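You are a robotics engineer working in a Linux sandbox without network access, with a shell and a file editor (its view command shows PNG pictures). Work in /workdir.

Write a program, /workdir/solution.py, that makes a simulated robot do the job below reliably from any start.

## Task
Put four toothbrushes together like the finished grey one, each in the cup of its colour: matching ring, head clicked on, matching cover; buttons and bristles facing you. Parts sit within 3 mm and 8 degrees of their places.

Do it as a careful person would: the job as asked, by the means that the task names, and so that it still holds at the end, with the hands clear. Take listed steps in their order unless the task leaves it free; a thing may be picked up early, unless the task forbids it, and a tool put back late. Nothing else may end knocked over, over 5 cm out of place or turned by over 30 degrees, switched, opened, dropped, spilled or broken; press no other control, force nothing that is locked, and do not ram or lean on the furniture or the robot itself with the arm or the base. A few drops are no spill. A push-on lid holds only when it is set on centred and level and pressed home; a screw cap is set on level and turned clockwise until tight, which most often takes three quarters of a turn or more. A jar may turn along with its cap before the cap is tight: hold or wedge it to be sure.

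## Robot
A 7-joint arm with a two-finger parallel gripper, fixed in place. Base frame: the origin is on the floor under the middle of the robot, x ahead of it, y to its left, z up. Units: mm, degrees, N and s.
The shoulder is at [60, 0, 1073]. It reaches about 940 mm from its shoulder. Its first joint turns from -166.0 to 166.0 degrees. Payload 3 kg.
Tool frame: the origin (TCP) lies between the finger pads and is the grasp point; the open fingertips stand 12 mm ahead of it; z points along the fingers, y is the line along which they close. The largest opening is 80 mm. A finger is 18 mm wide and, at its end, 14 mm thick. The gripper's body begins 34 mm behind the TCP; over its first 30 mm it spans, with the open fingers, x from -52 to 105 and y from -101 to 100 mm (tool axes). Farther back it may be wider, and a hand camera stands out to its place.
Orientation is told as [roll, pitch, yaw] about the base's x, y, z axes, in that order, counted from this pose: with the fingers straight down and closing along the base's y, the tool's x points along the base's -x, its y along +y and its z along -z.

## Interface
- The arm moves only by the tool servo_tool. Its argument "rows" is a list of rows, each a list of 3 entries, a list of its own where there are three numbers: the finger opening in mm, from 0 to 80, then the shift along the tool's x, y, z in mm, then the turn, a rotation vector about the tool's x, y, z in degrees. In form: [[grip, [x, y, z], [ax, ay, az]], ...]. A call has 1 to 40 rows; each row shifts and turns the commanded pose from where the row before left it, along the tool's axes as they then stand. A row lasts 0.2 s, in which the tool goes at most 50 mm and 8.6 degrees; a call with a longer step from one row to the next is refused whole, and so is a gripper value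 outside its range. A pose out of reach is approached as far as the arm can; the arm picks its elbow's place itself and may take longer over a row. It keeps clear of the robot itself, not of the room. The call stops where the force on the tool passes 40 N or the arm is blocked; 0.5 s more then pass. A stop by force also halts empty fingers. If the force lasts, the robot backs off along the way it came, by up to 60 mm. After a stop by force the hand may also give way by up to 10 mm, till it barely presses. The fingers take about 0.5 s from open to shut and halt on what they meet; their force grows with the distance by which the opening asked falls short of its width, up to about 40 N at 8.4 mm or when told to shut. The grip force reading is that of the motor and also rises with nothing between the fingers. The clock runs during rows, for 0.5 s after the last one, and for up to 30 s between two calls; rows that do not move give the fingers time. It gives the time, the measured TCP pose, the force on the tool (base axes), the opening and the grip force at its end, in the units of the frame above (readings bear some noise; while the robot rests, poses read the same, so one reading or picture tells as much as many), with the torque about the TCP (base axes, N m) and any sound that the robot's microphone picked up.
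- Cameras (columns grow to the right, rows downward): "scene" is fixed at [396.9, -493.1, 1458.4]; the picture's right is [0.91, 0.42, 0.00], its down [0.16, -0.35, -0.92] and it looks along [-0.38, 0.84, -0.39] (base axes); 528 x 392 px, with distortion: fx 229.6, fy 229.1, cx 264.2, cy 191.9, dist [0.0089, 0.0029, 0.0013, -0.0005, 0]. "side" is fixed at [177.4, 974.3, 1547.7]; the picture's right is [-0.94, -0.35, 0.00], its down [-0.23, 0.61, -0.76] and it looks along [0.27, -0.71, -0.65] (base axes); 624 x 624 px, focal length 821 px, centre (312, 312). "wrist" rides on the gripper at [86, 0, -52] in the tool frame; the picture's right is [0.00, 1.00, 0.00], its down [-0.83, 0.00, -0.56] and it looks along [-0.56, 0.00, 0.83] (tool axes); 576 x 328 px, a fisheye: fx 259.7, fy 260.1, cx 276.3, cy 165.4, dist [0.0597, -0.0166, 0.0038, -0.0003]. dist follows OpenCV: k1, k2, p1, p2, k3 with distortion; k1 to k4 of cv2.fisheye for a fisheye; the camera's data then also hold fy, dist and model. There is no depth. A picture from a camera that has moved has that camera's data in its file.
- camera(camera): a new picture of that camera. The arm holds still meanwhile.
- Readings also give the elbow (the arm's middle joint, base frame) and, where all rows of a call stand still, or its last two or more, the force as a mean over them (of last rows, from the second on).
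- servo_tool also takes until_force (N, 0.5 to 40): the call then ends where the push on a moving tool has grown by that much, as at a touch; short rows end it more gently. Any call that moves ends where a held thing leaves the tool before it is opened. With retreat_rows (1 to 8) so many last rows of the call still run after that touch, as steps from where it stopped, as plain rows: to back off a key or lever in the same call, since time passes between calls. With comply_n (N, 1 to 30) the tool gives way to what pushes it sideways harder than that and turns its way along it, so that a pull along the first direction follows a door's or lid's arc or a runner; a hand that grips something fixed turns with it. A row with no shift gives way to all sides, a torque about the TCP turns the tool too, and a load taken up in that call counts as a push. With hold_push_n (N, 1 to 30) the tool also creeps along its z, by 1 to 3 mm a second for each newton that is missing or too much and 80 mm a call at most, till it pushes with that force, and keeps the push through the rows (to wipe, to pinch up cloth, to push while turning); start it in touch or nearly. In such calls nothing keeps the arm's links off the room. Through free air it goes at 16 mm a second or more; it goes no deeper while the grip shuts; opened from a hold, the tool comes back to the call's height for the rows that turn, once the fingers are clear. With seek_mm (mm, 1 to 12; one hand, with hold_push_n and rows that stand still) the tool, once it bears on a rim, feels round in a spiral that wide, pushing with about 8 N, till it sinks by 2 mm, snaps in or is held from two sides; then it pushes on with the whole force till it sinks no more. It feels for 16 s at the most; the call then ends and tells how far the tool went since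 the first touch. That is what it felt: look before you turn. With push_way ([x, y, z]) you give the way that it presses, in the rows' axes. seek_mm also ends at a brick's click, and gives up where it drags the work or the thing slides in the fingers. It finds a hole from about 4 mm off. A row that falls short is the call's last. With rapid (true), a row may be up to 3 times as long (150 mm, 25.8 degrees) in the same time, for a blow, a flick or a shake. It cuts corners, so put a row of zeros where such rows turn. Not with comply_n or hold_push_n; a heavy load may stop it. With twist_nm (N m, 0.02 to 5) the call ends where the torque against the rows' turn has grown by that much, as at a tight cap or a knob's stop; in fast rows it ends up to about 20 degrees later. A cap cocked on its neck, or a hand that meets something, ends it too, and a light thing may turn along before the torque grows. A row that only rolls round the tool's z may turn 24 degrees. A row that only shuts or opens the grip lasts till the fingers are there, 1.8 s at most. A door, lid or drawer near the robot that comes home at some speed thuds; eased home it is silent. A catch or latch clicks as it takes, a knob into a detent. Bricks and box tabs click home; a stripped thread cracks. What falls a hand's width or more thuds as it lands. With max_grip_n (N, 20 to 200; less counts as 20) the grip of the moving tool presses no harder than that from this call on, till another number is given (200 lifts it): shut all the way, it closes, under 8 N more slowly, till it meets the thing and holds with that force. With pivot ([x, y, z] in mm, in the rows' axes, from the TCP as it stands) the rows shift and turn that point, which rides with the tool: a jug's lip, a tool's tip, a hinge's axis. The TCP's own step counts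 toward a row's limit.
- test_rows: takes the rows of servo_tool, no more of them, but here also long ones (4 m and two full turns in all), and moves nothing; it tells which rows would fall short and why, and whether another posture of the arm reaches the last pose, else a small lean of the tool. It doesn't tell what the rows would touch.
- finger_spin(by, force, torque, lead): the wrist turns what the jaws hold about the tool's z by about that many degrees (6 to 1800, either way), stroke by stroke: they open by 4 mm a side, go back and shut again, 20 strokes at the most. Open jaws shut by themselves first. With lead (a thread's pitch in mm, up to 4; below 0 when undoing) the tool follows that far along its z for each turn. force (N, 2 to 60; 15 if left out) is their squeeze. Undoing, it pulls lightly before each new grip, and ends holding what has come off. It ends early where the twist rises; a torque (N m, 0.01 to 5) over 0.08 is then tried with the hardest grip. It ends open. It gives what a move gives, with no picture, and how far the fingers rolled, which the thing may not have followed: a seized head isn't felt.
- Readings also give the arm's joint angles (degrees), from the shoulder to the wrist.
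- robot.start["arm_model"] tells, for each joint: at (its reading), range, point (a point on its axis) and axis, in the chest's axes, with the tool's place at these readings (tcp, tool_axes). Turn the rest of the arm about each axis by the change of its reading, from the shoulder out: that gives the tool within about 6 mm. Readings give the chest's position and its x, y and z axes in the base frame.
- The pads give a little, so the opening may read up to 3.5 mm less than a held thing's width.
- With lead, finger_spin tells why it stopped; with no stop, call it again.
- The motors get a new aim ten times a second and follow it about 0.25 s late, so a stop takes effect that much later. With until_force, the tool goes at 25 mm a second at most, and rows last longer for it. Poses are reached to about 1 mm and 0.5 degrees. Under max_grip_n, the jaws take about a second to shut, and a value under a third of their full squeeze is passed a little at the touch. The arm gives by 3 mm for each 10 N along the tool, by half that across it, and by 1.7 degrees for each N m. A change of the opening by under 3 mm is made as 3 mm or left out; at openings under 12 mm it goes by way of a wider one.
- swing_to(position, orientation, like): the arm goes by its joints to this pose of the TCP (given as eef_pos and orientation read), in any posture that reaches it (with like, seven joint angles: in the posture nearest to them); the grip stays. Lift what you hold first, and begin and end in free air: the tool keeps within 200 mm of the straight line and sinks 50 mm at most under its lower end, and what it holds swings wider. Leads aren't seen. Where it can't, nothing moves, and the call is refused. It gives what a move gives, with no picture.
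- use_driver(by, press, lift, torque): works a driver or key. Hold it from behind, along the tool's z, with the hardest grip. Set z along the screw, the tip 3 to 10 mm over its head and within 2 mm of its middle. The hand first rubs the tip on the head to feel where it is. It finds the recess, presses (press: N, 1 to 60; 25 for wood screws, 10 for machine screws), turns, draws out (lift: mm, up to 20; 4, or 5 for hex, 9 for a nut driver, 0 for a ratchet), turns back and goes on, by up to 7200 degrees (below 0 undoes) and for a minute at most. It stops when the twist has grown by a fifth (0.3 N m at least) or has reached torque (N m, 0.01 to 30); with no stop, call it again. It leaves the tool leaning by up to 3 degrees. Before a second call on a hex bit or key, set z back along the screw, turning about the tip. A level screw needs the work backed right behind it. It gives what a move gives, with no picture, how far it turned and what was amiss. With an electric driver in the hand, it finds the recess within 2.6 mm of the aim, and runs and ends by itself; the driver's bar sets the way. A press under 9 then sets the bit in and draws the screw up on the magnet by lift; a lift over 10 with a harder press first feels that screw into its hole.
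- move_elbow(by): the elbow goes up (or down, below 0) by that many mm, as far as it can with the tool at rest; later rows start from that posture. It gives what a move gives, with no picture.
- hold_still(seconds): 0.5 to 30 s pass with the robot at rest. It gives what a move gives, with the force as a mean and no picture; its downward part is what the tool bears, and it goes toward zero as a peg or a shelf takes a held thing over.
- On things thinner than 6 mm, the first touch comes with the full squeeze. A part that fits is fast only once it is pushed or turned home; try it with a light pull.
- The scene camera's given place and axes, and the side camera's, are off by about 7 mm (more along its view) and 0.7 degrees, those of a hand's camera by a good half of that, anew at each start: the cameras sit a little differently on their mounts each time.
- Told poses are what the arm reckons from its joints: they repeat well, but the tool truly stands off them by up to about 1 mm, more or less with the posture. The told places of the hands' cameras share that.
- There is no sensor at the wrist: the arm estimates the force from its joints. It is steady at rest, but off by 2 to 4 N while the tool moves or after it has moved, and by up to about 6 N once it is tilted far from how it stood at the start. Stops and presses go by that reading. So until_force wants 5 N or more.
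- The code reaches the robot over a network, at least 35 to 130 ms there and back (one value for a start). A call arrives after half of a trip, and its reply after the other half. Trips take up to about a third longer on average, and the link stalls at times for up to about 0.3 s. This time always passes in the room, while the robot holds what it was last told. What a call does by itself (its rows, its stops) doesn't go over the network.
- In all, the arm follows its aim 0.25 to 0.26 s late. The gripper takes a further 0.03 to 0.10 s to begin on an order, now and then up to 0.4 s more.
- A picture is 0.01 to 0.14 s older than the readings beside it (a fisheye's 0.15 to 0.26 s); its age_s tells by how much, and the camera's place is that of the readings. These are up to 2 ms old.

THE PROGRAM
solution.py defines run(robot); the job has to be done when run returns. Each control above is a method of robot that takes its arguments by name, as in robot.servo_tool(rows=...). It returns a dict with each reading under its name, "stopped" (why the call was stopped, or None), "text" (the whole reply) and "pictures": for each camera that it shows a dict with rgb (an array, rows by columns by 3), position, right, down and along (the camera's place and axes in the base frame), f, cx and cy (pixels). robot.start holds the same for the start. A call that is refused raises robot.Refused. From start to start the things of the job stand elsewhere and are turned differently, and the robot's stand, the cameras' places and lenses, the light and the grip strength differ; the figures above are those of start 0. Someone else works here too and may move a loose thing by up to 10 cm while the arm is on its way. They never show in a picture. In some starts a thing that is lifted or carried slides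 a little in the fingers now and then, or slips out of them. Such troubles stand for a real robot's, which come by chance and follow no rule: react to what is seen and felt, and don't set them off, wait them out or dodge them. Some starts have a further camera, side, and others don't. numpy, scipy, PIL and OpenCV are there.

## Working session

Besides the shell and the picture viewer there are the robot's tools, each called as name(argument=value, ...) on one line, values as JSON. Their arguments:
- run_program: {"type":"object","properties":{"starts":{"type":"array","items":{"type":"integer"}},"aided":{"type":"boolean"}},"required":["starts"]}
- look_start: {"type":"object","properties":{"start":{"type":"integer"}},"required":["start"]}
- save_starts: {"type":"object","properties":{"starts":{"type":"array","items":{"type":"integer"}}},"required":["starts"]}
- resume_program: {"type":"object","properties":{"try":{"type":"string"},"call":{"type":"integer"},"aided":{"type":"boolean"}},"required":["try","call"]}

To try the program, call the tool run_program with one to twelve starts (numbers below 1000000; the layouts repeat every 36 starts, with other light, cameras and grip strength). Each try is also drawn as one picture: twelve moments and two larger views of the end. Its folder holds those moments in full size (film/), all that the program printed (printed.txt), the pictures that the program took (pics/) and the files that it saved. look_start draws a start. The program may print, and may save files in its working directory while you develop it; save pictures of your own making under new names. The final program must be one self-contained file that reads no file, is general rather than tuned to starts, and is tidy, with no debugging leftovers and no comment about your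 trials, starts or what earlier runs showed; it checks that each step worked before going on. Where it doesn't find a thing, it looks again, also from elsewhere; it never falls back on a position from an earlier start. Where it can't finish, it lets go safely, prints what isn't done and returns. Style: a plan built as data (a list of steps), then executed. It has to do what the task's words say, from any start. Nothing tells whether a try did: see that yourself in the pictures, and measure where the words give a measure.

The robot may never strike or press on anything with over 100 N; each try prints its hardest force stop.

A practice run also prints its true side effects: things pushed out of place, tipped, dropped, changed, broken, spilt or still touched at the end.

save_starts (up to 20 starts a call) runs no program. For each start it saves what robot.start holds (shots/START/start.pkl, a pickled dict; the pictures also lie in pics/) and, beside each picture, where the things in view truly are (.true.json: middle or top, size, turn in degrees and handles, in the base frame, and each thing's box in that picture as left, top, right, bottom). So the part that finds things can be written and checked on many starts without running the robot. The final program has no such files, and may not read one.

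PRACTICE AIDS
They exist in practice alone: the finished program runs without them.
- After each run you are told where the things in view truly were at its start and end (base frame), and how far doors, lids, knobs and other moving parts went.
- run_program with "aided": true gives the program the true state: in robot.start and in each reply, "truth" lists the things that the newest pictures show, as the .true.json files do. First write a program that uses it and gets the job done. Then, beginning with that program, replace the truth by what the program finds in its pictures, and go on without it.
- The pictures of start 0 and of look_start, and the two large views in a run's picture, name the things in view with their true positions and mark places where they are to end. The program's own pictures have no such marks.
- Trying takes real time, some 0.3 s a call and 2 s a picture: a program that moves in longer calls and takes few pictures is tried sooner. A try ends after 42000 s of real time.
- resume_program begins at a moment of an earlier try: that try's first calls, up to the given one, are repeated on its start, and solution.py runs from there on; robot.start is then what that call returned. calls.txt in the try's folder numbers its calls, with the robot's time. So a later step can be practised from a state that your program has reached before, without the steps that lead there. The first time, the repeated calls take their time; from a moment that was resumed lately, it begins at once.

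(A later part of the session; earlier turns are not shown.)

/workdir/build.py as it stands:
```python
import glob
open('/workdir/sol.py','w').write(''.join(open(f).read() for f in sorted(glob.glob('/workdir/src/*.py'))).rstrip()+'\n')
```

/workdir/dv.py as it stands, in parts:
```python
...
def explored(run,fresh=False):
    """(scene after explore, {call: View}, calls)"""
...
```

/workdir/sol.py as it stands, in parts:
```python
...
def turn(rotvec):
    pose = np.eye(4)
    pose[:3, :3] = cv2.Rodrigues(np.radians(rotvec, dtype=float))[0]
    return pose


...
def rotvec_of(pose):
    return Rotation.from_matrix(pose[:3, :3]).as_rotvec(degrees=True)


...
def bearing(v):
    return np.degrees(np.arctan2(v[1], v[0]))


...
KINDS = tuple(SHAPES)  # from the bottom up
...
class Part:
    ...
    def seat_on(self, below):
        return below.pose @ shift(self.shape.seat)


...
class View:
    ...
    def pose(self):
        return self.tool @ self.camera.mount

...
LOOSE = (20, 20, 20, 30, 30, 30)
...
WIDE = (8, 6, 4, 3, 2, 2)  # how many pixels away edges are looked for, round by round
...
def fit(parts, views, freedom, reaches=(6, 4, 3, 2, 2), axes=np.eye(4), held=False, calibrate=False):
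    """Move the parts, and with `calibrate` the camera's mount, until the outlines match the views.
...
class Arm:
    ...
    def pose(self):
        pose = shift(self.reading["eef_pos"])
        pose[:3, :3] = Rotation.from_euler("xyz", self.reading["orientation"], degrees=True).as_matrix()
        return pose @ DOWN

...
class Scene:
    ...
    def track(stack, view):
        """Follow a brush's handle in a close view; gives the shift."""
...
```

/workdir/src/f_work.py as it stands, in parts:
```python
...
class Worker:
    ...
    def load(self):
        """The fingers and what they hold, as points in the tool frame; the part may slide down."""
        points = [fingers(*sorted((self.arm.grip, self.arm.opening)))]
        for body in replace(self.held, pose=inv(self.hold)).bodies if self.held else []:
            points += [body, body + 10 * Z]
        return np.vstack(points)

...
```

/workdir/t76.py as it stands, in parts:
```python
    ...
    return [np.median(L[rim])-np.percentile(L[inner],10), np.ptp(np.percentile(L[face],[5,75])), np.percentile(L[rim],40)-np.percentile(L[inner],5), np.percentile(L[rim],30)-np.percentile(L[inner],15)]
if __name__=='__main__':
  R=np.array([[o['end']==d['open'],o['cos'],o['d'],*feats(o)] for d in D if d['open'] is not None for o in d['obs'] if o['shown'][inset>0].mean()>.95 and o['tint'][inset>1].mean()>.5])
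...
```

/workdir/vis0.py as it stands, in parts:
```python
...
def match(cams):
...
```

View /workdir/v/m.png

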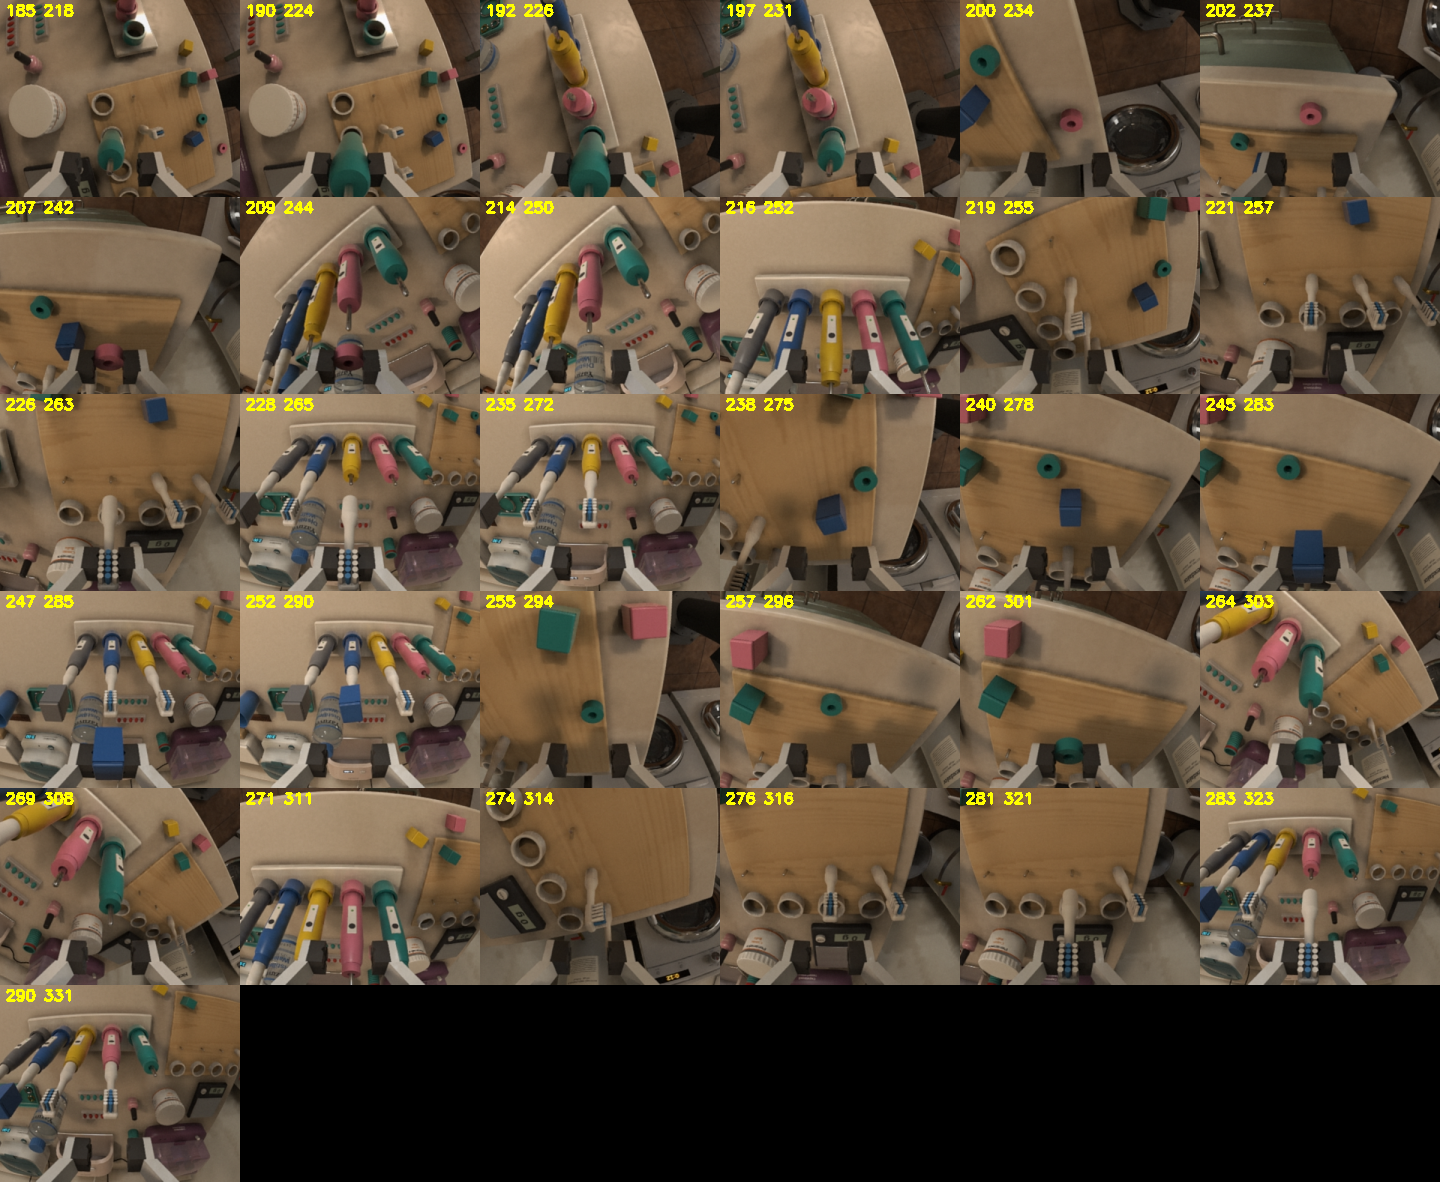

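```bash
cd /workdir; python - <<'E'
import glob,re,numpy as np,collections
S=collections.defaultdict(list)
for f in sorted(glob.glob('runs/038*/log.txt')+glob.glob('runs/04*/log.txt')):
    kind=None; out=[]
    for l in open(f):
        if not l.startswith(' '):
            w=l.split(); kind=(w[2],w[1]) if l.startswith('fit_on') else ('inspect',w[1]) if l.startswith('inspect') else None
        elif l.split()[0]=='seen' and kind:
            v=[float(x) for x in re.findall(r'-?\d+\.?\d*',l)]
            S[kind[0]].append(v)
            if kind[0] in('cover','inspect'): out.append(f"{kind[1][0].upper() if kind[0]=='cover' else kind[1][0]}{v[-1]:.0f}")
    print(f[5:18],*out)
for k,v in S.items():
    v=np.array(v); print(k,len(v),'match',np.percentile(v[:,0],[0,5,50]).round(2),'dz',np.percentile(v[:,3],[0,5,50,95,100]),'yaw',np.percentile(v[:,-1],[0,5,50,95,100]))
E
sed -n '/^def fit/,/^def rate/p;/^def spin_error/,/^def /p' src/b_view.py; grep -n "def \|^class \|^[A-Z_, ]* = " src/d_room.py src/e_scene.py
```

```text
038_start2016 B2 Y-3 P2 T-0 b-2 y-6 p2 t1
038_start2017 B1 P0 T1 b-1 p0 t2
038_start2018 Y-3 P2 y-2 p-1
038_start2019 B2 P1 T1 Y-0 b1 y-0 p0 t-0
038_start2020 B-1 Y-2 P1 T1 b-1 y-2 p-1 t-0
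038_start2021 B-0 Y0 P-0 T1 b-1 y-2 p-0 t0
038_start2022 B-1 Y0 P5 T-2 b-2 y2 p-0 t-0
038_start2023 B1 Y-2 P1 T6 b0 y-1 p1 t6
038_start2024 B2 P-0 T1 Y2 b-0 y0 p-1 t1
038_start2025 B1 Y2 P1 T2 b1 y-1 p1 t0
038_start2026 B1 Y-2 P3 T3 b1 y-1 p-0 t3
038_start2027 B1 Y2 P2 T-1 b1 y-0 p-0 t-0
040_start2017 B1 Y4 P-0 T1 b-0 y-0 p-0 t-0
040_start2018 B-0 Y-1 P-0 T-1 b-1 y-0 p2 t-1
040_start2028 P1 T-0 Y1 B0 b1 y1 p1 t0
040_start2029 B1 Y3 P0 T-0 b1 y-1 p1 t1
040_start2030 B-0 Y0 P3 T4 b-1 y1 p0 t1
040_start2031 B-1 Y1 P1 T1 b-5 y1 p-1 t1
040_start2032 B-1 Y-0 P0 T0 b0 y-1 p1 t0
040_start2033 B-1 Y-3 P-1 T2 b1 y1 p1 t1
040_start2034 B-0 Y1 P1 T-0 b-1 y-0 p1 t1
040_start2035 B-5 Y-4 P0 T4 b-3 y-0 p1 t0
040_start2036 B1 Y4 P3 T2 b0 y-1 p1 t0
040_start2037 B-1 Y1 P-1 T-1 b0 y1 p1 t-0
042_start2042 B-1 Y1 P1 T1 b0 y1 p2 t-1
042_start2043 Y2 P-1 T-0 y-1 p-1 t1
042_start2044 B1 Y-3 P3 T2 b1 y0 p0 t0
043_start2029 P-0 B-1 b0 p-1
043_start2031 B-2 Y2 P4 T2 b-2 y1 p-0 t-0
043_start2034 B0 Y2 P3 b0 y-2 p0
043_start2038 B0 Y3 P-1 T1 b-0 y-1 p1 t1
043_start2046 B0 Y1 P3 T1 b0 y1 p1 t0
043_start2047 B-1 Y0 P-0 T-1 b-0 y0 p1 t-1
043_start2048 B0 P-0 T-1 b0 p0 t-1
043_start2049 Y-2 P1 y-1 p0
044_start2029 P1 T1 B-1 b0 p0 t1
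handle 136 match [0.56 0.59 0.68] dz [-1.1 -0.5 -0.1  0.4  0.8] yaw [0. 0. 0. 0. 0.]
ring 134 match [0.25 0.45 0.51] dz [-1.7   -0.835  0.6    1.435  1.9  ] yaw [ 0. -0.  0.  0.  0.]
head 134 match [0.39 0.42 0.48] dz [-0.6 -0.4  0.   0.2  0.7] yaw [ 0.  0. -0.  0.  0.]
cover 133 match [0.59 0.78 0.92] dz [-2.5 -1.1  0.4  1.5  2. ] yaw [-5.  -2.   1.   3.4  6. ]
inspect 133 match [0.74 0.8  0.9 ] dz [-1.5 -0.9  0.6  1.3  1.5] yaw [-6.  -2.   0.   1.4  6. ]
def fit(parts, views, freedom, reaches=(6, 4, 3, 2, 2), axes=np.eye(4), held=False, calibrate=False):
    """Move the parts, and with `calibrate` the camera's mount, until the outlines match the views.

    `freedom` is counted along `axes`. A seventh unknown of each part takes up the blur of its edge.
    """
    mount_freedom = (.3, .3, .02, 1, 1, 1) if calibrate else (1e-4,) * 6
    stiffness = np.concatenate([np.tile([*freedom, .1], len(parts)), mount_freedom]) ** -2.0
    total = np.zeros(len(stiffness))
    for reach in reaches:
        matrix, pull = np.diag(stiffness), -stiffness * total
        frames = [moved_to(axes, part.centre) for part in parts]
        for (k, part), view in itertools.product(enumerate(parts), views):
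            points, errors, slopes, wanted = outline_errors(part, view, reach, held)
            if len(errors) <= .15 * wanted:
                continue
            errors = errors - total[7 * k + 6]
            rows = np.column_stack([motion_slopes(points, slopes, frames[k]), np.ones(len(errors)),
                                    -motion_slopes(points, slopes, view.tool)])
            weighted = rows.T / (1 + (errors / (reach ** 2 / 8)) ** 2)
            index = np.r_[7 * k:7 * k + 7, -6:0]
            matrix[np.ix_(index, index)] += weighted @ rows
            pull[index] += weighted @ errors
        step = np.linalg.solve(matrix, pull)
        total += step
        for k, part in enumerate(parts):
            change = frames[k] @ motion(step[7 * k:]) @ inv(frames[k])
            part.pose = change @ part.pose
            if part.kind != "cover":  # a round outline tells nothing of the spin
                part.pose = part.turned(-(rotvec_of(change) @ part.axis) * part.axis)
        if calibrate:
            views[0].camera.mount = motion(step[-6:]) @ views[0].camera.mount
    for part in parts:
        part.match = rate(part, views, held)


def nearest_views(views, point, count):
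    showing = [view for view in views if view.shows(view.project(point))]
    return sorted(showing, key=lambda view: norm(view.pose[:3, 3] - point))[:count]


def votes(views, points, colours):
    """For each colour, the share of the views in which each point has it."""
    tints = np.zeros((len(colours),) + points.shape[:-1], np.float32)
    count = np.zeros(points.shape[:-1], np.float32)
    for view in views:
        pixels = view.project(points)
        shown = view.shows(pixels)
        count += shown
        for k, colour in enumerate(colours):
            tints[k] += shown * sample(view.tint(colour), pixels)
    return tints / np.maximum(count, np.clip(len(views), 1, 3))


def fullness(part, views):
    """How much of its tint shows along a part's axis, in its emptier half."""
    halves = lattice((0,), (0,), np.linspace(3, part.shape.size[2] - 5, 20)).reshape(2, -1, 3)
    return min(1, *votes(nearest_views(views, part.centre, 10), apply(part.pose, halves), [part.tint])[0].mean(1))


def peaks(share, points, radii, height):
    """The places where votes between two radii, over some height, stand out; the plainest first."""
    cell, layer = norm(points[1, 0, 0] - points[0, 0, 0]), norm(points[0, 0, 1] - points[0, 0, 0])
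    distance = norm(lattice(*[np.arange(-12, 13)] * 2), axis=-1) * cell
    lump, around = ((low <= distance) & (distance <= high) for low, high in (radii, radii[1] + np.array([4, 13])))
    contrast = cv2.filter2D(share, -1, lump / lump.sum() - around / around.sum())
    contrast = ndimage.uniform_filter1d(contrast, int(height / layer) | 1, mode="constant")
    window = [int(18 / cell) | 1] * 2 + [int((height + 20) / layer) | 1]
    best = (contrast == ndimage.maximum_filter(contrast, window)) & (contrast > .12)
    return points[best][np.argsort(-contrast[best])]


# The attitudes in which each kind of part may rest, from which fits are started.
STANDING = [np.eye(4)]
RESTING = {
    "ring": STANDING + [turn(a * Z) @ turn(90 * X) for a in range(0, 180, 45)]
    + [turn(a * Z) @ turn(40 * X) for a in range(0, 360, 90)],
    "cover": [turn(a * Z) @ turn(side) for side in (0 * X, 90 * X, 90 * Y) for a in range(0, 180, 45)],
}


def best_of(trials):
    return max(trials, key=lambda trial: trial.match)


def recognise(kind, colour, place, attitudes, views):
    """The best fit of such a part with its centre near a place."""
    views, rough = nearest_views(views, place, 8), SIDEWAYS if kind == "head" else LEVEL
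    middle = shift(-Z * SHAPES[kind].size[2] / 2)
    trials = [Part(kind, colour, shift(place) @ attitude @ middle) for attitude in attitudes]
    fit(trials, views, rough, (7, 5, 3))
    trials = sorted(trials, key=lambda trial: -trial.match)[:4]
    fit(trials, views, LOOSE if trials[0].small else rough, (4, 3, 3, 2, 2))
    return best_of(trials)


def recognise_fallen(kind, colour, place, views):
    """The best fit of a long part that lies or leans through a place."""
    views = nearest_views(views, place, 8)
    width, _, length = SHAPES[kind].size
    along = np.linspace(4, length - 4, 12)
    probes = np.vstack([box((0, -width / 2 - 5, width / 2 + 5), (0,), along), box((0,), (0,), (-8, length + 8))])
    poses = np.array([turn(angle * Z) @ turn(tilt * X)
                      for angle in range(0, 360, 5) for tilt in (12, 24, 36, 48, 60, 72, 81, 88)])
    poses = np.vstack([shift(place) @ poses @ shift(-height * Z) for height in along])
    points = probes @ poses[:, :3, :3].transpose(0, 2, 1) + poses[:, None, :3, 3]
    part = Part(kind, colour, poses[-1])
    scores = votes(views, points, [part.tint])[0] ** 2 @ np.repeat((1, -.5, -1), (12, 24, 2))
    part.pose = poses[scores.argmax()]
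    settle(part, views)
    return part


def levelled(part):
    """A copy of a part, tipped onto the face that it is nearest to resting on."""
    faces = np.vstack([part.pose[:3, :3].T, -part.pose[:3, :3].T])
    if part.kind != "cover":
        faces = np.array([part.axis, -part.axis, unit(Z - part.axis * part.axis[2])])
    return replace(part, pose=part.turned(tilt_between(faces[faces[:, 2].argmax()], Z)))


def settle(part, views):
    """Fit a resting part anew, from about where it was."""
    best = fit_resting(part, views) if part.small or not part.fallen else part
    if part.small and best.match < .75:
        afresh = recognise(part.kind, part.colour, best.centre, RESTING[part.kind], views)
        best = best_of([best, fit_resting(afresh, views)])
    if not (part.small or best.upright):
        best = fit_tipped(best, views)
    part.pose, part.match = best.pose, best.match
    if (part.kind == "ring" and part.axis @ (Z + leftward(part.foot) / 5) < 0  # its ends are alike
            or part.kind == "cover" and hollowness(part, 1, views) > hollowness(part, 0, views)):
        part.pose = part.turned(180 * part.pose[:3, 0])


def fit_resting(part, views):
    """A part is taken to be on one of its faces unless a lean fits clearly better."""
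    leaning = replace(part)
    fit([leaning], views, LOOSE, WIDE)
    trials = [levelled(part), levelled(leaning), replace(leaning, pose=leaning.turned(tilt_between(leaning.axis, Z)))]
    lean = norm(rotvec_of(inv(leaning.pose) @ trials[1].pose))
    if part.kind == "head" and part.upright:
        del trials[1:]
        fit(trials, views, SIDEWAYS, WIDE)
    else:
        fit(trials, views, LEVEL, WIDE)
    best = best_of(trials)
    return leaning if lean > (15 if part.kind == "ring" else 6) and leaning.match > best.match + .08 else best


def fit_tipped(part, views):
    """A long part that leans or lies: try it shifted lengthwise and end for end."""
    poses = [part.pose]
    if part.fallen:
        poses.append(part.turned(180 * unit(np.cross(part.axis, Z))))
        poses = [pose @ turn((bearing(pose[2]) + 90) * Z) for pose in poses]
    trials = [replace(part, pose=pose @ shift(along * Z)) for pose in poses for along in (0, -9, 9)]
    fit(trials, views, LOOSE, WIDE)
    return max(trials, key=partial(credit, views=views))


def credit(part, views):
    """How believable a fit is. A long part is full of its tint, and a lying head is streaky at its top."""
    views = nearest_views(views, part.centre, 10)
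    if part.tint != "pale" or not views:
        return part.match * (part.small or fullness(part, views))
    ends = lathe(*((5.5, low + z) for low in (4, 64) for z in range(0, 17, 2))).reshape(2, 9, -1, 3)
    levels = np.log([sample(view.rgb, view.project(apply(part.pose, ends)))[..., 0] + 10 for view in views])
    foot, top = np.median(abs(np.diff(levels, 2, axis=2)).mean((2, 3)), axis=0) + 1e-3
    return part.match * fullness(part, views) * min(top / foot, 2) / 2


def hollowness(cover, end, views):
    """How much darker than its rim a cover's foot (0) or top (1) gets inside. A closed end is evenly
    lit, and one that is not seen counts as in between."""
    patch = box(np.linspace(-7.6, 7.6, 13), np.linspace(-9.2, 9.2, 15), (end * 28.8,))
    rim = (abs(patch[:, :2]) == patch[-1, :2]).any(1)
    levels = [np.log(sample(view.rgb, view.project(apply(cover.pose, patch))).mean(1) + 6)
              for view in nearest_views(views, cover.centre, 10)
              if unit(view.pose[:3, 3] - cover.centre) @ cover.axis * (2 * end - 1) > .3]
    return np.median([np.percentile(level[rim], 40) - np.percentile(level[~rim], 5) for level in levels] or [.35])


def mark_contrast(part, mark, view):
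    """How much a mark stands out from what is on either side of it."""
    inner = box(*np.linspace(mark.corners[0], mark.corners[-1], 5)[1:-1].T) * (1.5, 1, 1)
    pixels = view.project(apply(part.pose, np.array([inner, inner + mark.aside, inner - mark.aside])))
    # White takes on the colour of the light, so it goes by the lack of the part's own colour.
    tint = -view.tint(part.colour) if mark.tint == "white" else view.tint(mark.tint)
    on, *beside = sample(tint, pixels).mean(1)
    return (on - max(beside)) * view.shows(pixels[0]).all()


def face(part, views):
    """Spin a handle or a head to where its marks are seen, if they are."""
    trials = [replace(part, pose=part.pose @ turn(spin * Z)) for spin in range(0, 360, 6)]
    for trial in trials:
        trial.match = sum(ramp(facing(trial, mark, view), .2, .7) * mark_contrast(trial, mark, view)
                          for mark in part.shape.marks for view in views)
    part.faced = best_of(trials).match > .35
    if part.faced:
        part.pose = best_of(trials).pose


def spin_error(handle, view):
def spin_error(handle, view):
    """By how many degrees the button panel is further round than the handle's pose says."""
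    """By how many degrees the button panel is further round than the handle's pose says."""
    mark, spin = handle.shape.marks[0], 0.0
    mark, spin = handle.shape.marks[0], 0.0
    for reach in (8, 4, 2):
    for reach in (8, 4, 2):
        points, pixels, normals = view.outline(apply(handle.pose @ turn(spin * Z), mark.corners))
        points, pixels, normals = view.outline(apply(handle.pose @ turn(spin * Z), mark.corners))
        errors, found = view.edges(pixels, -normals, handle.colour, reach)
        errors, found = view.edges(pixels, -normals, handle.colour, reach)
        slopes = motion_slopes(points, view.slopes(points, -normals), handle.pose)[:, 5]
        slopes = motion_slopes(points, view.slopes(points, -normals), handle.pose)[:, 5]
        sides = [found & (side * slopes > .5 * abs(slopes).max()) for side in (1, -1)]
        sides = [found & (side * slopes > .5 * abs(slopes).max()) for side in (1, -1)]
        if min(side.sum() for side in sides) > 4:
        if min(side.sum() for side in sides) > 4:
            spin += np.mean([np.median(errors[side] / slopes[side]) for side in sides])
            spin += np.mean([np.median(errors[side] / slopes[side]) for side in sides])
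    return spin
    return spin




src/d_room.py:3:def shell(spacing, *ranges):
src/d_room.py:9:HAND_BOXES = np.array([((-19, 19), (-101, 101), (-100, -33)),  # the gripper's body
src/d_room.py:13:HAND = np.vstack([shell(7, *ranges) for ranges in HAND_BOXES]
src/d_room.py:15:FOREARM = shell(18, (-250, 50), (-58, 132), (-55, -20))
src/d_room.py:16:GAP = 6  # between an open finger and the part
src/d_room.py:19:def fingers(width, opening=0):
src/d_room.py:27:def forearm(tool):
src/d_room.py:38:class Terrain:
src/d_room.py:41:    MARGINS = np.array([1, 2, 3, 5, 8, 11, 15])
src/d_room.py:42:    SPAN = 480  # from the middle to the edges
src/d_room.py:44:    def __init__(self, middle, bodies, blocked):
src/d_room.py:56:    def gaps(self, points):
src/d_room.py:61:    def clearance(self, tool, finger_points):
src/d_room.py:67:    def failures(self, tool):
src/d_room.py:71:    def safe_height(self, tool, load):
src/d_room.py:76:    def arch(self, start, goal, load):
src/d_room.py:86:    def route(self, start, goal, load, front, worktop):
src/d_room.py:108:PINCHES = {
src/d_room.py:128:def is_near(a, b, distance, angle):
src/d_room.py:133:def tilt_cost(tool):
src/d_room.py:137:def awkwardness(tool, finger_points, terrain):
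src/d_room.py:147:def leans(part, pinch):
src/d_room.py:160:def pinches(part):
src/d_room.py:168:def ways_to_pinch(part, pinch, aside, terrain):
src/d_room.py:187:def picks(part, terrain):
src/d_room.py:198:def moves(ways, goals, terrain):
src/d_room.py:211:def least_cost(options):
src/d_room.py:215:def seats(part, below):
src/e_scene.py:3:FOUND = .45  # the share of its outline by which a part counts as seen
src/e_scene.py:4:BOARD_THICKNESS = 8
src/e_scene.py:5:CUP_PITCH = 50
src/e_scene.py:6:STANDS = {"handle": (18, 16), "head": (2, 12)}  # radius and height of the holders and pegs on the board
src/e_scene.py:9:SET_DOWN = {"handle": ((0, 0), (90, 90)), "ring": ((0, 0), (35, 3), (48, 10), (90, 60)),
src/e_scene.py:13:def is_seen(part, views):
src/e_scene.py:19:def is_taken(place, parts, margin=2):
src/e_scene.py:29:def is_next(part, stack):
src/e_scene.py:33:def row_frame(parts):
src/e_scene.py:41:def find_handles(views, spot):
src/e_scene.py:53:def find_cups(views, spot):
src/e_scene.py:66:def agreement(views, points):
src/e_scene.py:83:class Scene:
src/e_scene.py:86:    def __init__(self, arm):
src/e_scene.py:102:    def look(self):
src/e_scene.py:106:    def look_from(self, position, yaw):
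src/e_scene.py:114:    def survey(self):
src/e_scene.py:126:    def find_work(self):
src/e_scene.py:152:    def explore(self):
src/e_scene.py:182:    def set_frame(self, handles, cups):
src/e_scene.py:188:    def area(self, cell, heights, rim=150):
src/e_scene.py:192:    def square_up(self, part, views):
src/e_scene.py:198:    def find_board(self, views):
src/e_scene.py:207:    def find_rack(self, cups, views):
src/e_scene.py:216:        def brightness(place):
src/e_scene.py:231:    def find_clutter(self, row, views):
src/e_scene.py:249:    def parts(self):
src/e_scene.py:252:    def terrain(self, parts=None, without=()):
src/e_scene.py:257:    def moves(self, part, goals, stack=(), parts=None):
src/e_scene.py:263:    def missing(self):
src/e_scene.py:269:    def free_places(self, kind, tint, views):
src/e_scene.py:276:    def is_explained(self, place, share_in):
src/e_scene.py:281:    def candidates(self, kind, colour, views):
src/e_scene.py:298:    def find_missing(self, views):
src/e_scene.py:309:    def unhidden(self, views, kind):
src/e_scene.py:313:    def refit(self, part, views):
src/e_scene.py:319:    def review(self):
src/e_scene.py:323:    def update(self, views):
src/e_scene.py:335:    def is_behind_rack(self, part):
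src/e_scene.py:339:    def stack_of(self, part):
src/e_scene.py:343:    def track(stack, view):
src/e_scene.py:355:    def lies_clear(self, part, terrain):
src/e_scene.py:362:    def resting_poses(self, part):
src/e_scene.py:385:    def can_stand_up(self, part):
```

```bash
cd /workdir; sed -n '/^GAP/,$p' src/d_room.py; sed -n '/    def track/,/    def /p;/    def moves/,/    def /p;/    def review/,/    def [a-z_]*(self, /p' src/e_scene.py
```

```text
GAP = 6  # between an open finger and the part


def fingers(width, opening=0):
    """The room that the fingers take between holding that width and standing open around it."""
    inner, outer = width / 2, max(width / 2 + GAP, opening / 2)
    finger = np.vstack([shell(4, (-9, 9), (inner, outer + 14), (-10, 13)),
                        shell(6, (-11, 11), (inner, outer + 19), (-33, -10))])
    return np.vstack([finger, finger * (1, -1, 1)])


def forearm(tool):
    """The underside of the forearm and wrist, for the sways that the elbow usually takes."""
    points = []
    for sway in (-.22, .22):
        wrist, elbow = wrist_and_elbow(tool, sway)
        ahead = unit(wrist - elbow)
        left = unit(np.cross(ahead, tool[:3, 2]))
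        points.append(wrist + FOREARM @ np.array([ahead, left, np.cross(ahead, left)]))
    return np.vstack(points)


class Terrain:
    """The heights of all that stands on the worktop, mm by mm, widened by a few margins."""

    MARGINS = np.array([1, 2, 3, 5, 8, 11, 15])
    SPAN = 480  # from the middle to the edges

    def __init__(self, middle, bodies, blocked):
        self.corner, self.blocked = middle - self.SPAN, blocked
        heights = np.full((2 * self.SPAN,) * 2, middle[2], np.float32)
        for body in sorted(bodies, key=lambda body: body[:, 2].max()):
            outline = cv2.convexHull(np.rint(body - self.corner)[:, 1::-1].astype(np.int32))
            cv2.fillConvexPoly(heights, outline, body[:, 2].max())
        layers = [heights]
        for radius in np.diff(self.MARGINS, prepend=0):
            disc = cv2.getStructuringElement(cv2.MORPH_ELLIPSE, (2 * radius + 1,) * 2)
            layers.append(cv2.dilate(layers[-1], disc))
        self.layers = np.stack(layers[1:], -1)

    def gaps(self, points):
        """How far the lowest of the points is over the terrain, at each margin."""
        cells = np.clip(np.rint(points - self.corner)[:, :2], 0, len(self.layers) - 1).astype(int)
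        return (points[:, 2:] - self.layers[cells[:, 0], cells[:, 1]]).min(0)

    def clearance(self, tool, finger_points):
        """The margin that the hand keeps at a pose, and so on the way straight down to it.
        The fingertips may come down to what is under them."""
        kept = (self.gaps(apply(tool, finger_points)) > -2.5) & (self.gaps(apply(tool, HAND)) > self.MARGINS)
        return self.MARGINS[kept].max() if kept.any() and self.gaps(forearm(tool))[-2] > 0 else 0

    def failures(self, tool):
        """How often the hand was blocked on its way down to about this pose."""
        return sum(is_near(tool, shift((tool - pose)[2, 3] * Z) @ pose, 10, 25) for pose in self.blocked)

    def safe_height(self, tool, load):
        """The lowest height at which the tool, with the points `load`, keeps the widest margin."""
        points = np.vstack([apply(tool, load), apply(tool, HAND), forearm(tool)])
        return tool[2, 3] - self.gaps(points)[-1] + self.MARGINS[-1]

    def arch(self, start, goal, load):
        """The corners of the shortest arch over everything between two poses."""
        way = [start] + between(start, goal, 8, 4)
        heights = np.array([max(self.safe_height(pose, load), pose[2, 3]) for pose in way])
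        corners = [0]
        while corners[-1] < len(way) - 1:
            rises = heights[corners[-1] + 1:] - heights[corners[-1]]
            corners.append(corners[-1] + 1 + np.argmax((rises - 1) / np.arange(1, len(rises) + 1)))
        return [shift((heights[k] - way[k][2, 3]) * Z) @ way[k] for k in corners]

    def route(self, start, goal, load, front, worktop):
        """A short, low way between two poses that stays within reach and, if it can, over the
        worktop: direct, or round by the front."""
        best, least = None, np.inf
        for detour in (0, 70, 140):
            stops = [start] + [shift(detour * front) @ pose for pose in (start, goal) if detour] + [goal]
            corners = [corner for a, b in zip(stops, stops[1:]) for corner in self.arch(a, b, load)] + [goal]
            legs = np.diff([pose[:3, 3] for pose in [start] + corners], axis=0)
            beyond = max(max(stretch(pose) - 708, 260 - stretch(pose), 0) for pose in corners)
            overhang = sum(max(20 - depth_inside(worktop, pose[:3, 3]), 0) for pose in stops[1:-1])
            cost = norm(legs, axis=1).sum() + abs(legs[:, 2]).sum() / 2 + 100 * beyond + 5 * overhang
            if cost < least:
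                best, least = corners, cost
        return best


# ---------------------------------------------------------------- choosing grasps

# Where a part can be pinched: the TCP's pose in the part's frame before the hand leans about its
# closing axis, the width there, and a cost that is low where the pinch is deep and sure. A pinch
# that is not `exact` may turn the part, so it only serves to set it aside.
Pinch = namedtuple("Pinch", "pose width cost exact", defaults=(True,))
PINCHES = {
    "handle": [Pinch(tool_pose(height * Z, spin), width, cost) for spin in range(0, 360, 15)
               for height, width, cost in ((133.5, 23, 25), (116, 26.5, 3), (106, 27, 0))
               if height > 110 or abs(spin % 180 - 90) <= 45],
    "ring": [Pinch(tool_pose(4.5 * Z, spin), 19, 0) for spin in range(0, 360, 10)],
    "head": [Pinch(tool_pose(height * Z, spin), 12.5, (height - 68) + (spin - 90) / 10)
             for height in (68, 76) for spin in (90, 270)]
    + [Pinch(tool_pose((0, -4.5, 70), spin), 15.5, 25) for spin in (0, 180)],
    "fallen head": [Pinch(tool_pose(height * Z, spin), 22 if height > 60 else 14, ((height - 42) / 12) ** 2)
                    for spin in (90, 270) for height in (3, 16, 31, 46, 72, 83)],
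    "fallen handle": [Pinch(tool_pose(height * Z, spin), 27, ((height - 70) / 15) ** 2) for spin in (90, 270)
                      for height in (2, 20, 40, 65, 85, 106, 126)],
    "cover": [Pinch(tool_pose(height * Z, spin), 17.5 if spin % 180 else 20.8, (height - 16) / 2)
              for height in (16, 23) for spin in range(0, 360, 90)]
    + [Pinch(shift(14.4 * Z) @ turn(side * X), 28.8, 6) for side in (90, -90)],
}
Move = namedtuple("Move", "cost hold width exact goal")  # `hold` is the tool's pose in the part's frame
Goal = namedtuple("Goal", "cost pose")


def is_near(a, b, distance, angle):
    change = inv(a) @ b
    return norm(change[:3, 3]) < distance and norm(rotvec_of(change)) < angle


def tilt_cost(tool):
    return (np.degrees(np.arccos(np.clip(-tool[2, 2], -1, 1))) / 15) ** 2 if tool[2, 2] < .05 else np.inf


def awkwardness(tool, finger_points, terrain):
    """The cost of bringing the tool to a pose: it grows with tilt, wrist roll and lack of room."""
    if tilt_cost(tool) == np.inf or not comfortable(tool):
        return np.inf
    position, yaw, _ = tool_terms(tool)
    roll = yaw - bearing(position - SHOULDER) - MIDDLE_YAW / 2
    room = terrain.clearance(tool, finger_points)
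    return 40 / room + tilt_cost(tool) + (roll / 100) ** 2 + 25 * terrain.failures(tool) if room else np.inf


def leans(part, pinch):
    """The leans of the hand about its closing axis at which it stays clear of the part itself.
    A cover is not taken squarely across the pads, since it can wedge on one that way."""
    outline = np.vstack([np.linspace(body, body * (1, 1, 0) + body[:, 2].min() * Z, 8).reshape(-1, 3)
                         for body in part.shape.pieces + part.shape.extras])
    for lean in range(-180, 180, 10 if part.upright else 5):
        hold = pinch.pose @ turn(lean * Y)
        if (part.pose @ hold)[2, 2] < -.35 and not (part.kind == "cover" and 80 < abs(lean) < 100):
            points = apply(inv(hold), outline)[:, None]
            if not ((HAND_BOXES[..., 0] < points) & (points < HAND_BOXES[..., 1])).all(2).any():
                yield lean


def pinches(part):
    """The pinches of a part's kind and, for a small part, inexact ones from all sides."""
    yield from PINCHES[f"fallen {part.kind}" if part.fallen and not part.small else part.kind]
    for yaw in range(0, 360, 15) if part.small else ():
        tool = tool_pose(part.centre, yaw)
        yield Pinch(inv(part.pose) @ tool, np.ptp(part.bodies[0] @ tool[:3, 1]), 10 if part.upright else 50, False)


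def ways_to_pinch(part, pinch, aside, terrain):
    """The ways to make a pinch, some mm off its middle. The fingertips stay above the part's
    underside, and above low things beside it."""
    lowest = min(body[:, 2].min() for body in part.bodies)
    finger_points, middle = fingers(pinch.width), part.pose @ pinch.pose
    up = unit(Z - middle[:3, 1] * middle[2, 1])  # along the pads
    square = shift(aside * np.cross(up, middle[:3, 1])) @ middle
    for lean in leans(part, pinch) if up[2] > .8 else ():
        tips = apply(square @ turn(lean * Y), finger_points)
        least = max(0, lowest + .5 - tips[:, 2].min())
        for raised in np.unique(np.ceil(-2 - least - terrain.gaps(tips)[::2]).clip(0)):
            lift = (least + raised) / up[2]
            tool = shift(lift * up) @ square @ turn(lean * Y)
            on_pads = lift < 14 and not (aside and abs((inv(tool) @ middle)[0, 3]) > 7)
            if on_pads and (cost := awkwardness(tool, finger_points, terrain)) < np.inf:
                cost += pinch.cost + lift / 3 + raised + 3 * (lean != 0) + 2 * abs(aside)
                yield Move(cost, inv(part.pose) @ tool, pinch.width, pinch.exact, None)


def picks(part, terrain):
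    """The ways to take hold of a part where it is, the best first; off its middle if it is hemmed in."""
    found = []
    for asides in ((0,), (-5, 5)):
        if least_cost(found) > 30 and (part.small or asides == (0,)):
            found += [way for pinch in pinches(part) for aside in asides
                      for way in ways_to_pinch(part, pinch, aside, terrain)]
            found.sort(key=lambda way: way.cost)
    return found


def moves(ways, goals, terrain):
    """Those of the ways to take hold that also serve at one of the goals, the best first."""
    found, bound = [], np.inf
    for pick in ways:
        finger_points = fingers(pick.width)
        for goal in goals:
            cost, tool = pick.cost + goal.cost, goal.pose @ pick.hold
            if cost + tilt_cost(tool) < bound:
                found.append(pick._replace(cost=cost + awkwardness(tool, finger_points, terrain), goal=goal.pose))
                bound = min(bound, found[-1].cost)
    return sorted((move for move in found if move.cost < np.inf), key=lambda move: move.cost)


def least_cost(options):
    return options[0].cost if options else np.inf


def seats(part, below):
    """All the poses in which a part sits right on the one below it."""
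    spins = {"ring": range(0, 360, 15), "cover": (0, 180)}.get(part.kind, (0,))
    return [Goal(0, part.seat_on(below) @ turn(spin * Z)) for spin in spins]


    def moves(self, part, goals, stack=(), parts=None):
        """The grasps that take a part from where it is to one of the goals, on that stack."""
        own = self.stack_of(part)
        ways = [pick for pick in picks(part, self.terrain(parts, own)) if pick.exact or not stack]
        return moves(ways, goals, self.terrain(parts, [*own, *stack]))

    def missing(self):
    def review(self):
        """Survey again: follow what has shifted, and search for what is no longer in its place."""
        self.update(self.survey())

    def update(self, views):
    def track(stack, view):
        """Follow a brush's handle in a close view; gives the shift."""
        seen = replace(stack[1])
        fit([seen], [view], (.3, .3, .01, .01, .01, .01))
        offset = seen.foot - stack[1].foot
        print("   track", round(seen.match, 2), offset.round(1))  # dev
        if seen.match < FOUND / 2 or norm(offset) > 3:
            return 0 * offset
        for part in stack[1:]:
            part.pose = shift(offset) @ part.pose
        return offset

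    def lies_clear(self, part, terrain):
```

```bash
cd /workdir; nproc; cat > t87.py <<'E'
from dv import *
import re,os
from multiprocessing import Pool
def one(run):
    import io,contextlib
    out=[]
    try:
        with contextlib.redirect_stdout(io.StringIO()): sc,V,C=explored(run,True)
    except BaseException as e: print(run,repr(e)); return out
    os.remove(run+'/sc.pkl')
    lines=[l.split() for l in open(run+'/log.txt') if re.match(r'(fit_on|set_aside|square|review|put_back|inspect|withdraw|SETBACK)',l)]
    for a,b in zip(lines,lines[1:]):
        if (a[0]=='fit_on' and a[2]=='cover' or a[0]=='inspect') and b[0]!='SETBACK' and int(b[-1]) in V and int(b[-1])>int(a[-1]):
            v=V[int(b[-1])]; st=[sc.stacks[a[1]][0]]
            for k in KINDS[1:]:
                p=Part(k,a[1],np.eye(4)); p.pose=p.seat_on(st[-1]); st.append(p)
            with contextlib.redirect_stdout(io.StringIO()): sc.track(st,v)
            T=[t for t in v.truth or [] if 'cover' in t['name'] and 'centre' in t and norm(t['centre']-st[-1].centre)<10]
            v._tints.clear()
            if T: out.append((run,a[0],st[-1],v,T[0]))
    return out
if __name__=='__main__':
    runs=[f[:-8] for f in sorted(glob.glob('runs/038*/rec.pkl')+glob.glob('runs/04*/rec.pkl'))]
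    D=sum(Pool(4).map(one,runs,1),[]); print(len(D)); pickle.dump(D,open('/tmp/covers.pkl','wb'))
E
time OMP_NUM_THREADS=1 python t87.py; grep -n "^LOOSE\|^LEVEL\|^SIDEWAYS\|^WIDE" -B2 -A2 src/b_view.py
```

```text
2
runs/044_start2029 End('call 1 servo_tool')
226
196-
197-# How far a pose may be off: three shifts and three turns.
198:LOOSE = (20, 20, 20, 30, 30, 30)
199:LEVEL = (20, 20, 20, .02, .02, 30)
200:SIDEWAYS = (20, 20, .02, .02, .02, .02)
201:WIDE = (8, 6, 4, 3, 2, 2)  # how many pixels away edges are looked for, round by round
202-
203-
real	7m0.594s
user	13m21.733s
sys	0m20.208s
```

```bash
cd /workdir; cat > t88.py <<'E'
from dv import *
D=pickle.load(open('/tmp/covers.pkl','rb'))
rng=np.random.default_rng(0)
for name,fr,own in [('now',(.2,.2,20,.02,.02,30),0),('xy1',(1,1,20,.02,.02,30),0),('xy20',(20,20,20,.02,.02,30),0),('z.2',(20,20,.2,.02,.02,30),0),('tilt',(.2,.2,20,2,2,30),0),('tilt+xy',(1,1,20,2,2,30),0),('tilt+xy,z',(20,20,.2,2,2,30),0),('tilt.5',(20,20,.2,.5,.5,30),0),('xtilt',(20,20,.2,2,.02,30),1),('loose',LOOSE,0)]:
  for start in (0,6):
    E={'fit_on':[],'inspect':[]}; pos=[]
    for run,what,p,v,T in D:
        s=replace(p,pose=p.pose@turn(start*rng.choice([-1,1])*Z)); fit([s],[v],fr,WIDE,p.pose if own else np.eye(4))
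        e=(bearing(s.pose[:3,0])-T['yaw']+90)%180-90; E[what].append(e)
        if abs((T['yaw']+135)%180-90)>3: pos.append(round(e,1))
    print(name,start,*[f"{k} mean {np.mean(e):.1f} sd {np.std(e):.2f} max {np.abs(e).max():.1f} |" for k,e in E.items()],pos)
E
python t88.py
```

```text
now 0 fit_on mean 0.4 sd 1.57 max 5.6 | inspect mean -0.0 sd 1.11 max 3.2 | [1.9, -1.0, -0.5, 0.5]
now 6 fit_on mean 0.4 sd 1.58 max 5.6 | inspect mean -0.1 sd 1.12 max 3.3 | [1.9, -1.0, -0.5, 0.5]
xy1 0 fit_on mean 0.7 sd 1.35 max 4.1 | inspect mean 0.3 sd 0.59 max 3.3 | [2.2, 0.1, 0.7, 0.3]
xy1 6 fit_on mean 0.7 sd 1.38 max 5.0 | inspect mean 0.3 sd 0.75 max 4.0 | [2.2, 0.1, 0.7, 0.3]
xy20 0 fit_on mean 0.8 sd 1.33 max 4.1 | inspect mean 0.3 sd 0.51 max 2.4 | [2.3, 0.3, 0.7, 0.2]
xy20 6 fit_on mean 0.8 sd 1.33 max 4.0 | inspect mean 0.3 sd 0.72 max 5.0 | [2.3, 0.3, 0.7, 0.2]
z.2 0 fit_on mean 0.8 sd 1.43 max 4.8 | inspect mean 0.3 sd 0.57 max 2.9 | [2.2, 0.0, 1.2, 0.4]
z.2 6 fit_on mean 0.8 sd 1.44 max 4.9 | inspect mean 0.2 sd 0.85 max 5.0 | [2.2, 0.0, 1.2, 0.4]
tilt 0 fit_on mean 0.1 sd 1.45 max 6.1 | inspect mean -0.1 sd 1.20 max 3.8 | [0.1, -1.2, -1.7, 0.4]
tilt 6 fit_on mean 0.1 sd 1.50 max 6.1 | inspect mean -0.0 sd 1.75 max 4.5 | [0.3, -1.1, -1.7, 0.4]
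tilt+xy 0 fit_on mean 0.3 sd 0.55 max 2.5 | inspect mean 0.2 sd 0.60 max 3.5 | [0.5, 0.6, -0.2, -0.1]
tilt+xy 6 fit_on mean 0.2 sd 1.03 max 4.1 | inspect mean 0.0 sd 2.34 max 5.3 | [0.5, 0.6, -0.2, -0.0]
tilt+xy,z 0 fit_on mean 0.3 sd 0.54 max 2.6 | inspect mean 0.2 sd 0.60 max 3.5 | [0.2, 0.4, 0.9, 0.0]
tilt+xy,z 6 fit_on mean 0.3 sd 0.91 max 4.9 | inspect mean -0.0 sd 2.31 max 5.0 | [0.2, 0.8, 0.9, 0.0]
tilt.5 0 fit_on mean 0.6 sd 1.22 max 4.2 | inspect mean 0.3 sd 0.56 max 2.9 | [1.8, 0.2, 1.2, 0.3]
tilt.5 6 fit_on mean 0.6 sd 1.31 max 4.1 | inspect mean 0.3 sd 1.11 max 4.9 | [1.8, 0.2, 1.2, 0.2]
xtilt 0 fit_on mean 0.3 sd 0.56 max 2.2 | inspect mean 0.2 sd 0.55 max 2.9 | [0.3, 0.0, 0.8, 0.2]
xtilt 6 fit_on mean 0.3 sd 0.58 max 2.1 | inspect mean 0.2 sd 0.57 max 2.9 | [0.3, 0.2, 0.7, 0.0]
loose 0 fit_on mean 0.2 sd 0.47 max 1.8 | inspect mean 0.1 sd 0.61 max 3.6 | [-0.5, 0.6, -0.3, -0.1]
loose 6 fit_on mean 0.1 sd 1.36 max 4.3 | inspect mean 0.1 sd 2.12 max 5.7 | [-0.5, 0.5, -0.3, -0.1]
```

```bash
cd /workdir; cat > t88.py <<'E'
from dv import *
D=pickle.load(open('/tmp/covers.pkl','rb'))
rng=np.random.default_rng(0)
for fr in [(.2,.2,20,.02,.02,30),(1,1,20,2,.02,30),(2,.2,20,2,.02,30),(2,.5,20,2,.02,30),(2,.2,20,1,.02,30)]:
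  for start in (0,6):
    E=[]
    for run,what,p,v,T in D:
        s=replace(p,pose=p.pose@turn(start*rng.choice([-1,1])*Z)); fit([s],[v],fr,WIDE,p.pose)
        er=inv(p.pose)@s.pose
        E.append(((bearing(s.pose[:3,0])-T['yaw']+90)%180-90,er[2,3],abs(rotvec_of(er)[0])-T['tilt'],norm(rotvec_of(er))))
    E=np.array(E); print(fr,start,'mean',E.mean(0),'sd',E.std(0),'max',abs(E).max(0))
E
python t88.py
```

```text
(0.2, 0.2, 20, 0.02, 0.02, 30) 0 mean [ 0.2   0.29 -1.3   1.13] sd [1.38 0.81 1.2  1.12] max [5.59 2.88 5.   6.57]
(0.2, 0.2, 20, 0.02, 0.02, 30) 6 mean [ 0.2   0.3  -1.3   1.14] sd [1.39 0.81 1.2  1.12] max [5.59 2.88 5.   6.57]
(1, 1, 20, 2, 0.02, 30) 0 mean [ 0.26 -0.3   0.64  2.14] sd [0.55 0.82 0.96 1.16] max [3.32 3.34 3.94 6.73]
(1, 1, 20, 2, 0.02, 30) 6 mean [ 0.28 -0.3   0.64  2.15] sd [0.59 0.83 0.96 1.16] max [3.31 3.38 3.94 6.73]
(2, 0.2, 20, 2, 0.02, 30) 0 mean [ 0.19 -0.01  1.04  2.65] sd [0.94 0.97 1.31 1.37] max [5.75 3.42 3.93 6.88]
(2, 0.2, 20, 2, 0.02, 30) 6 mean [ 0.2  -0.01  1.03  2.65] sd [0.95 0.97 1.3  1.37] max [5.73 3.34 3.94 6.78]
(2, 0.5, 20, 2, 0.02, 30) 0 mean [ 0.25 -0.17  0.87  2.36] sd [0.58 0.9  1.1  1.29] max [3.43 3.43 3.96 6.81]
(2, 0.5, 20, 2, 0.02, 30) 6 mean [ 0.25 -0.17  0.86  2.37] sd [0.6 0.9 1.1 1.3] max [3.42 3.37 3.96 6.84]
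(2, 0.2, 20, 1, 0.02, 30) 0 mean [ 0.25 -0.06 -0.35  1.37] sd [0.98 0.95 1.15 0.89] max [5.87 3.45 4.   6.41]
(2, 0.2, 20, 1, 0.02, 30) 6 mean [ 0.27 -0.06 -0.35  1.38] sd [0.99 0.95 1.15 0.89] max [5.89 3.49 4.   6.37]
```

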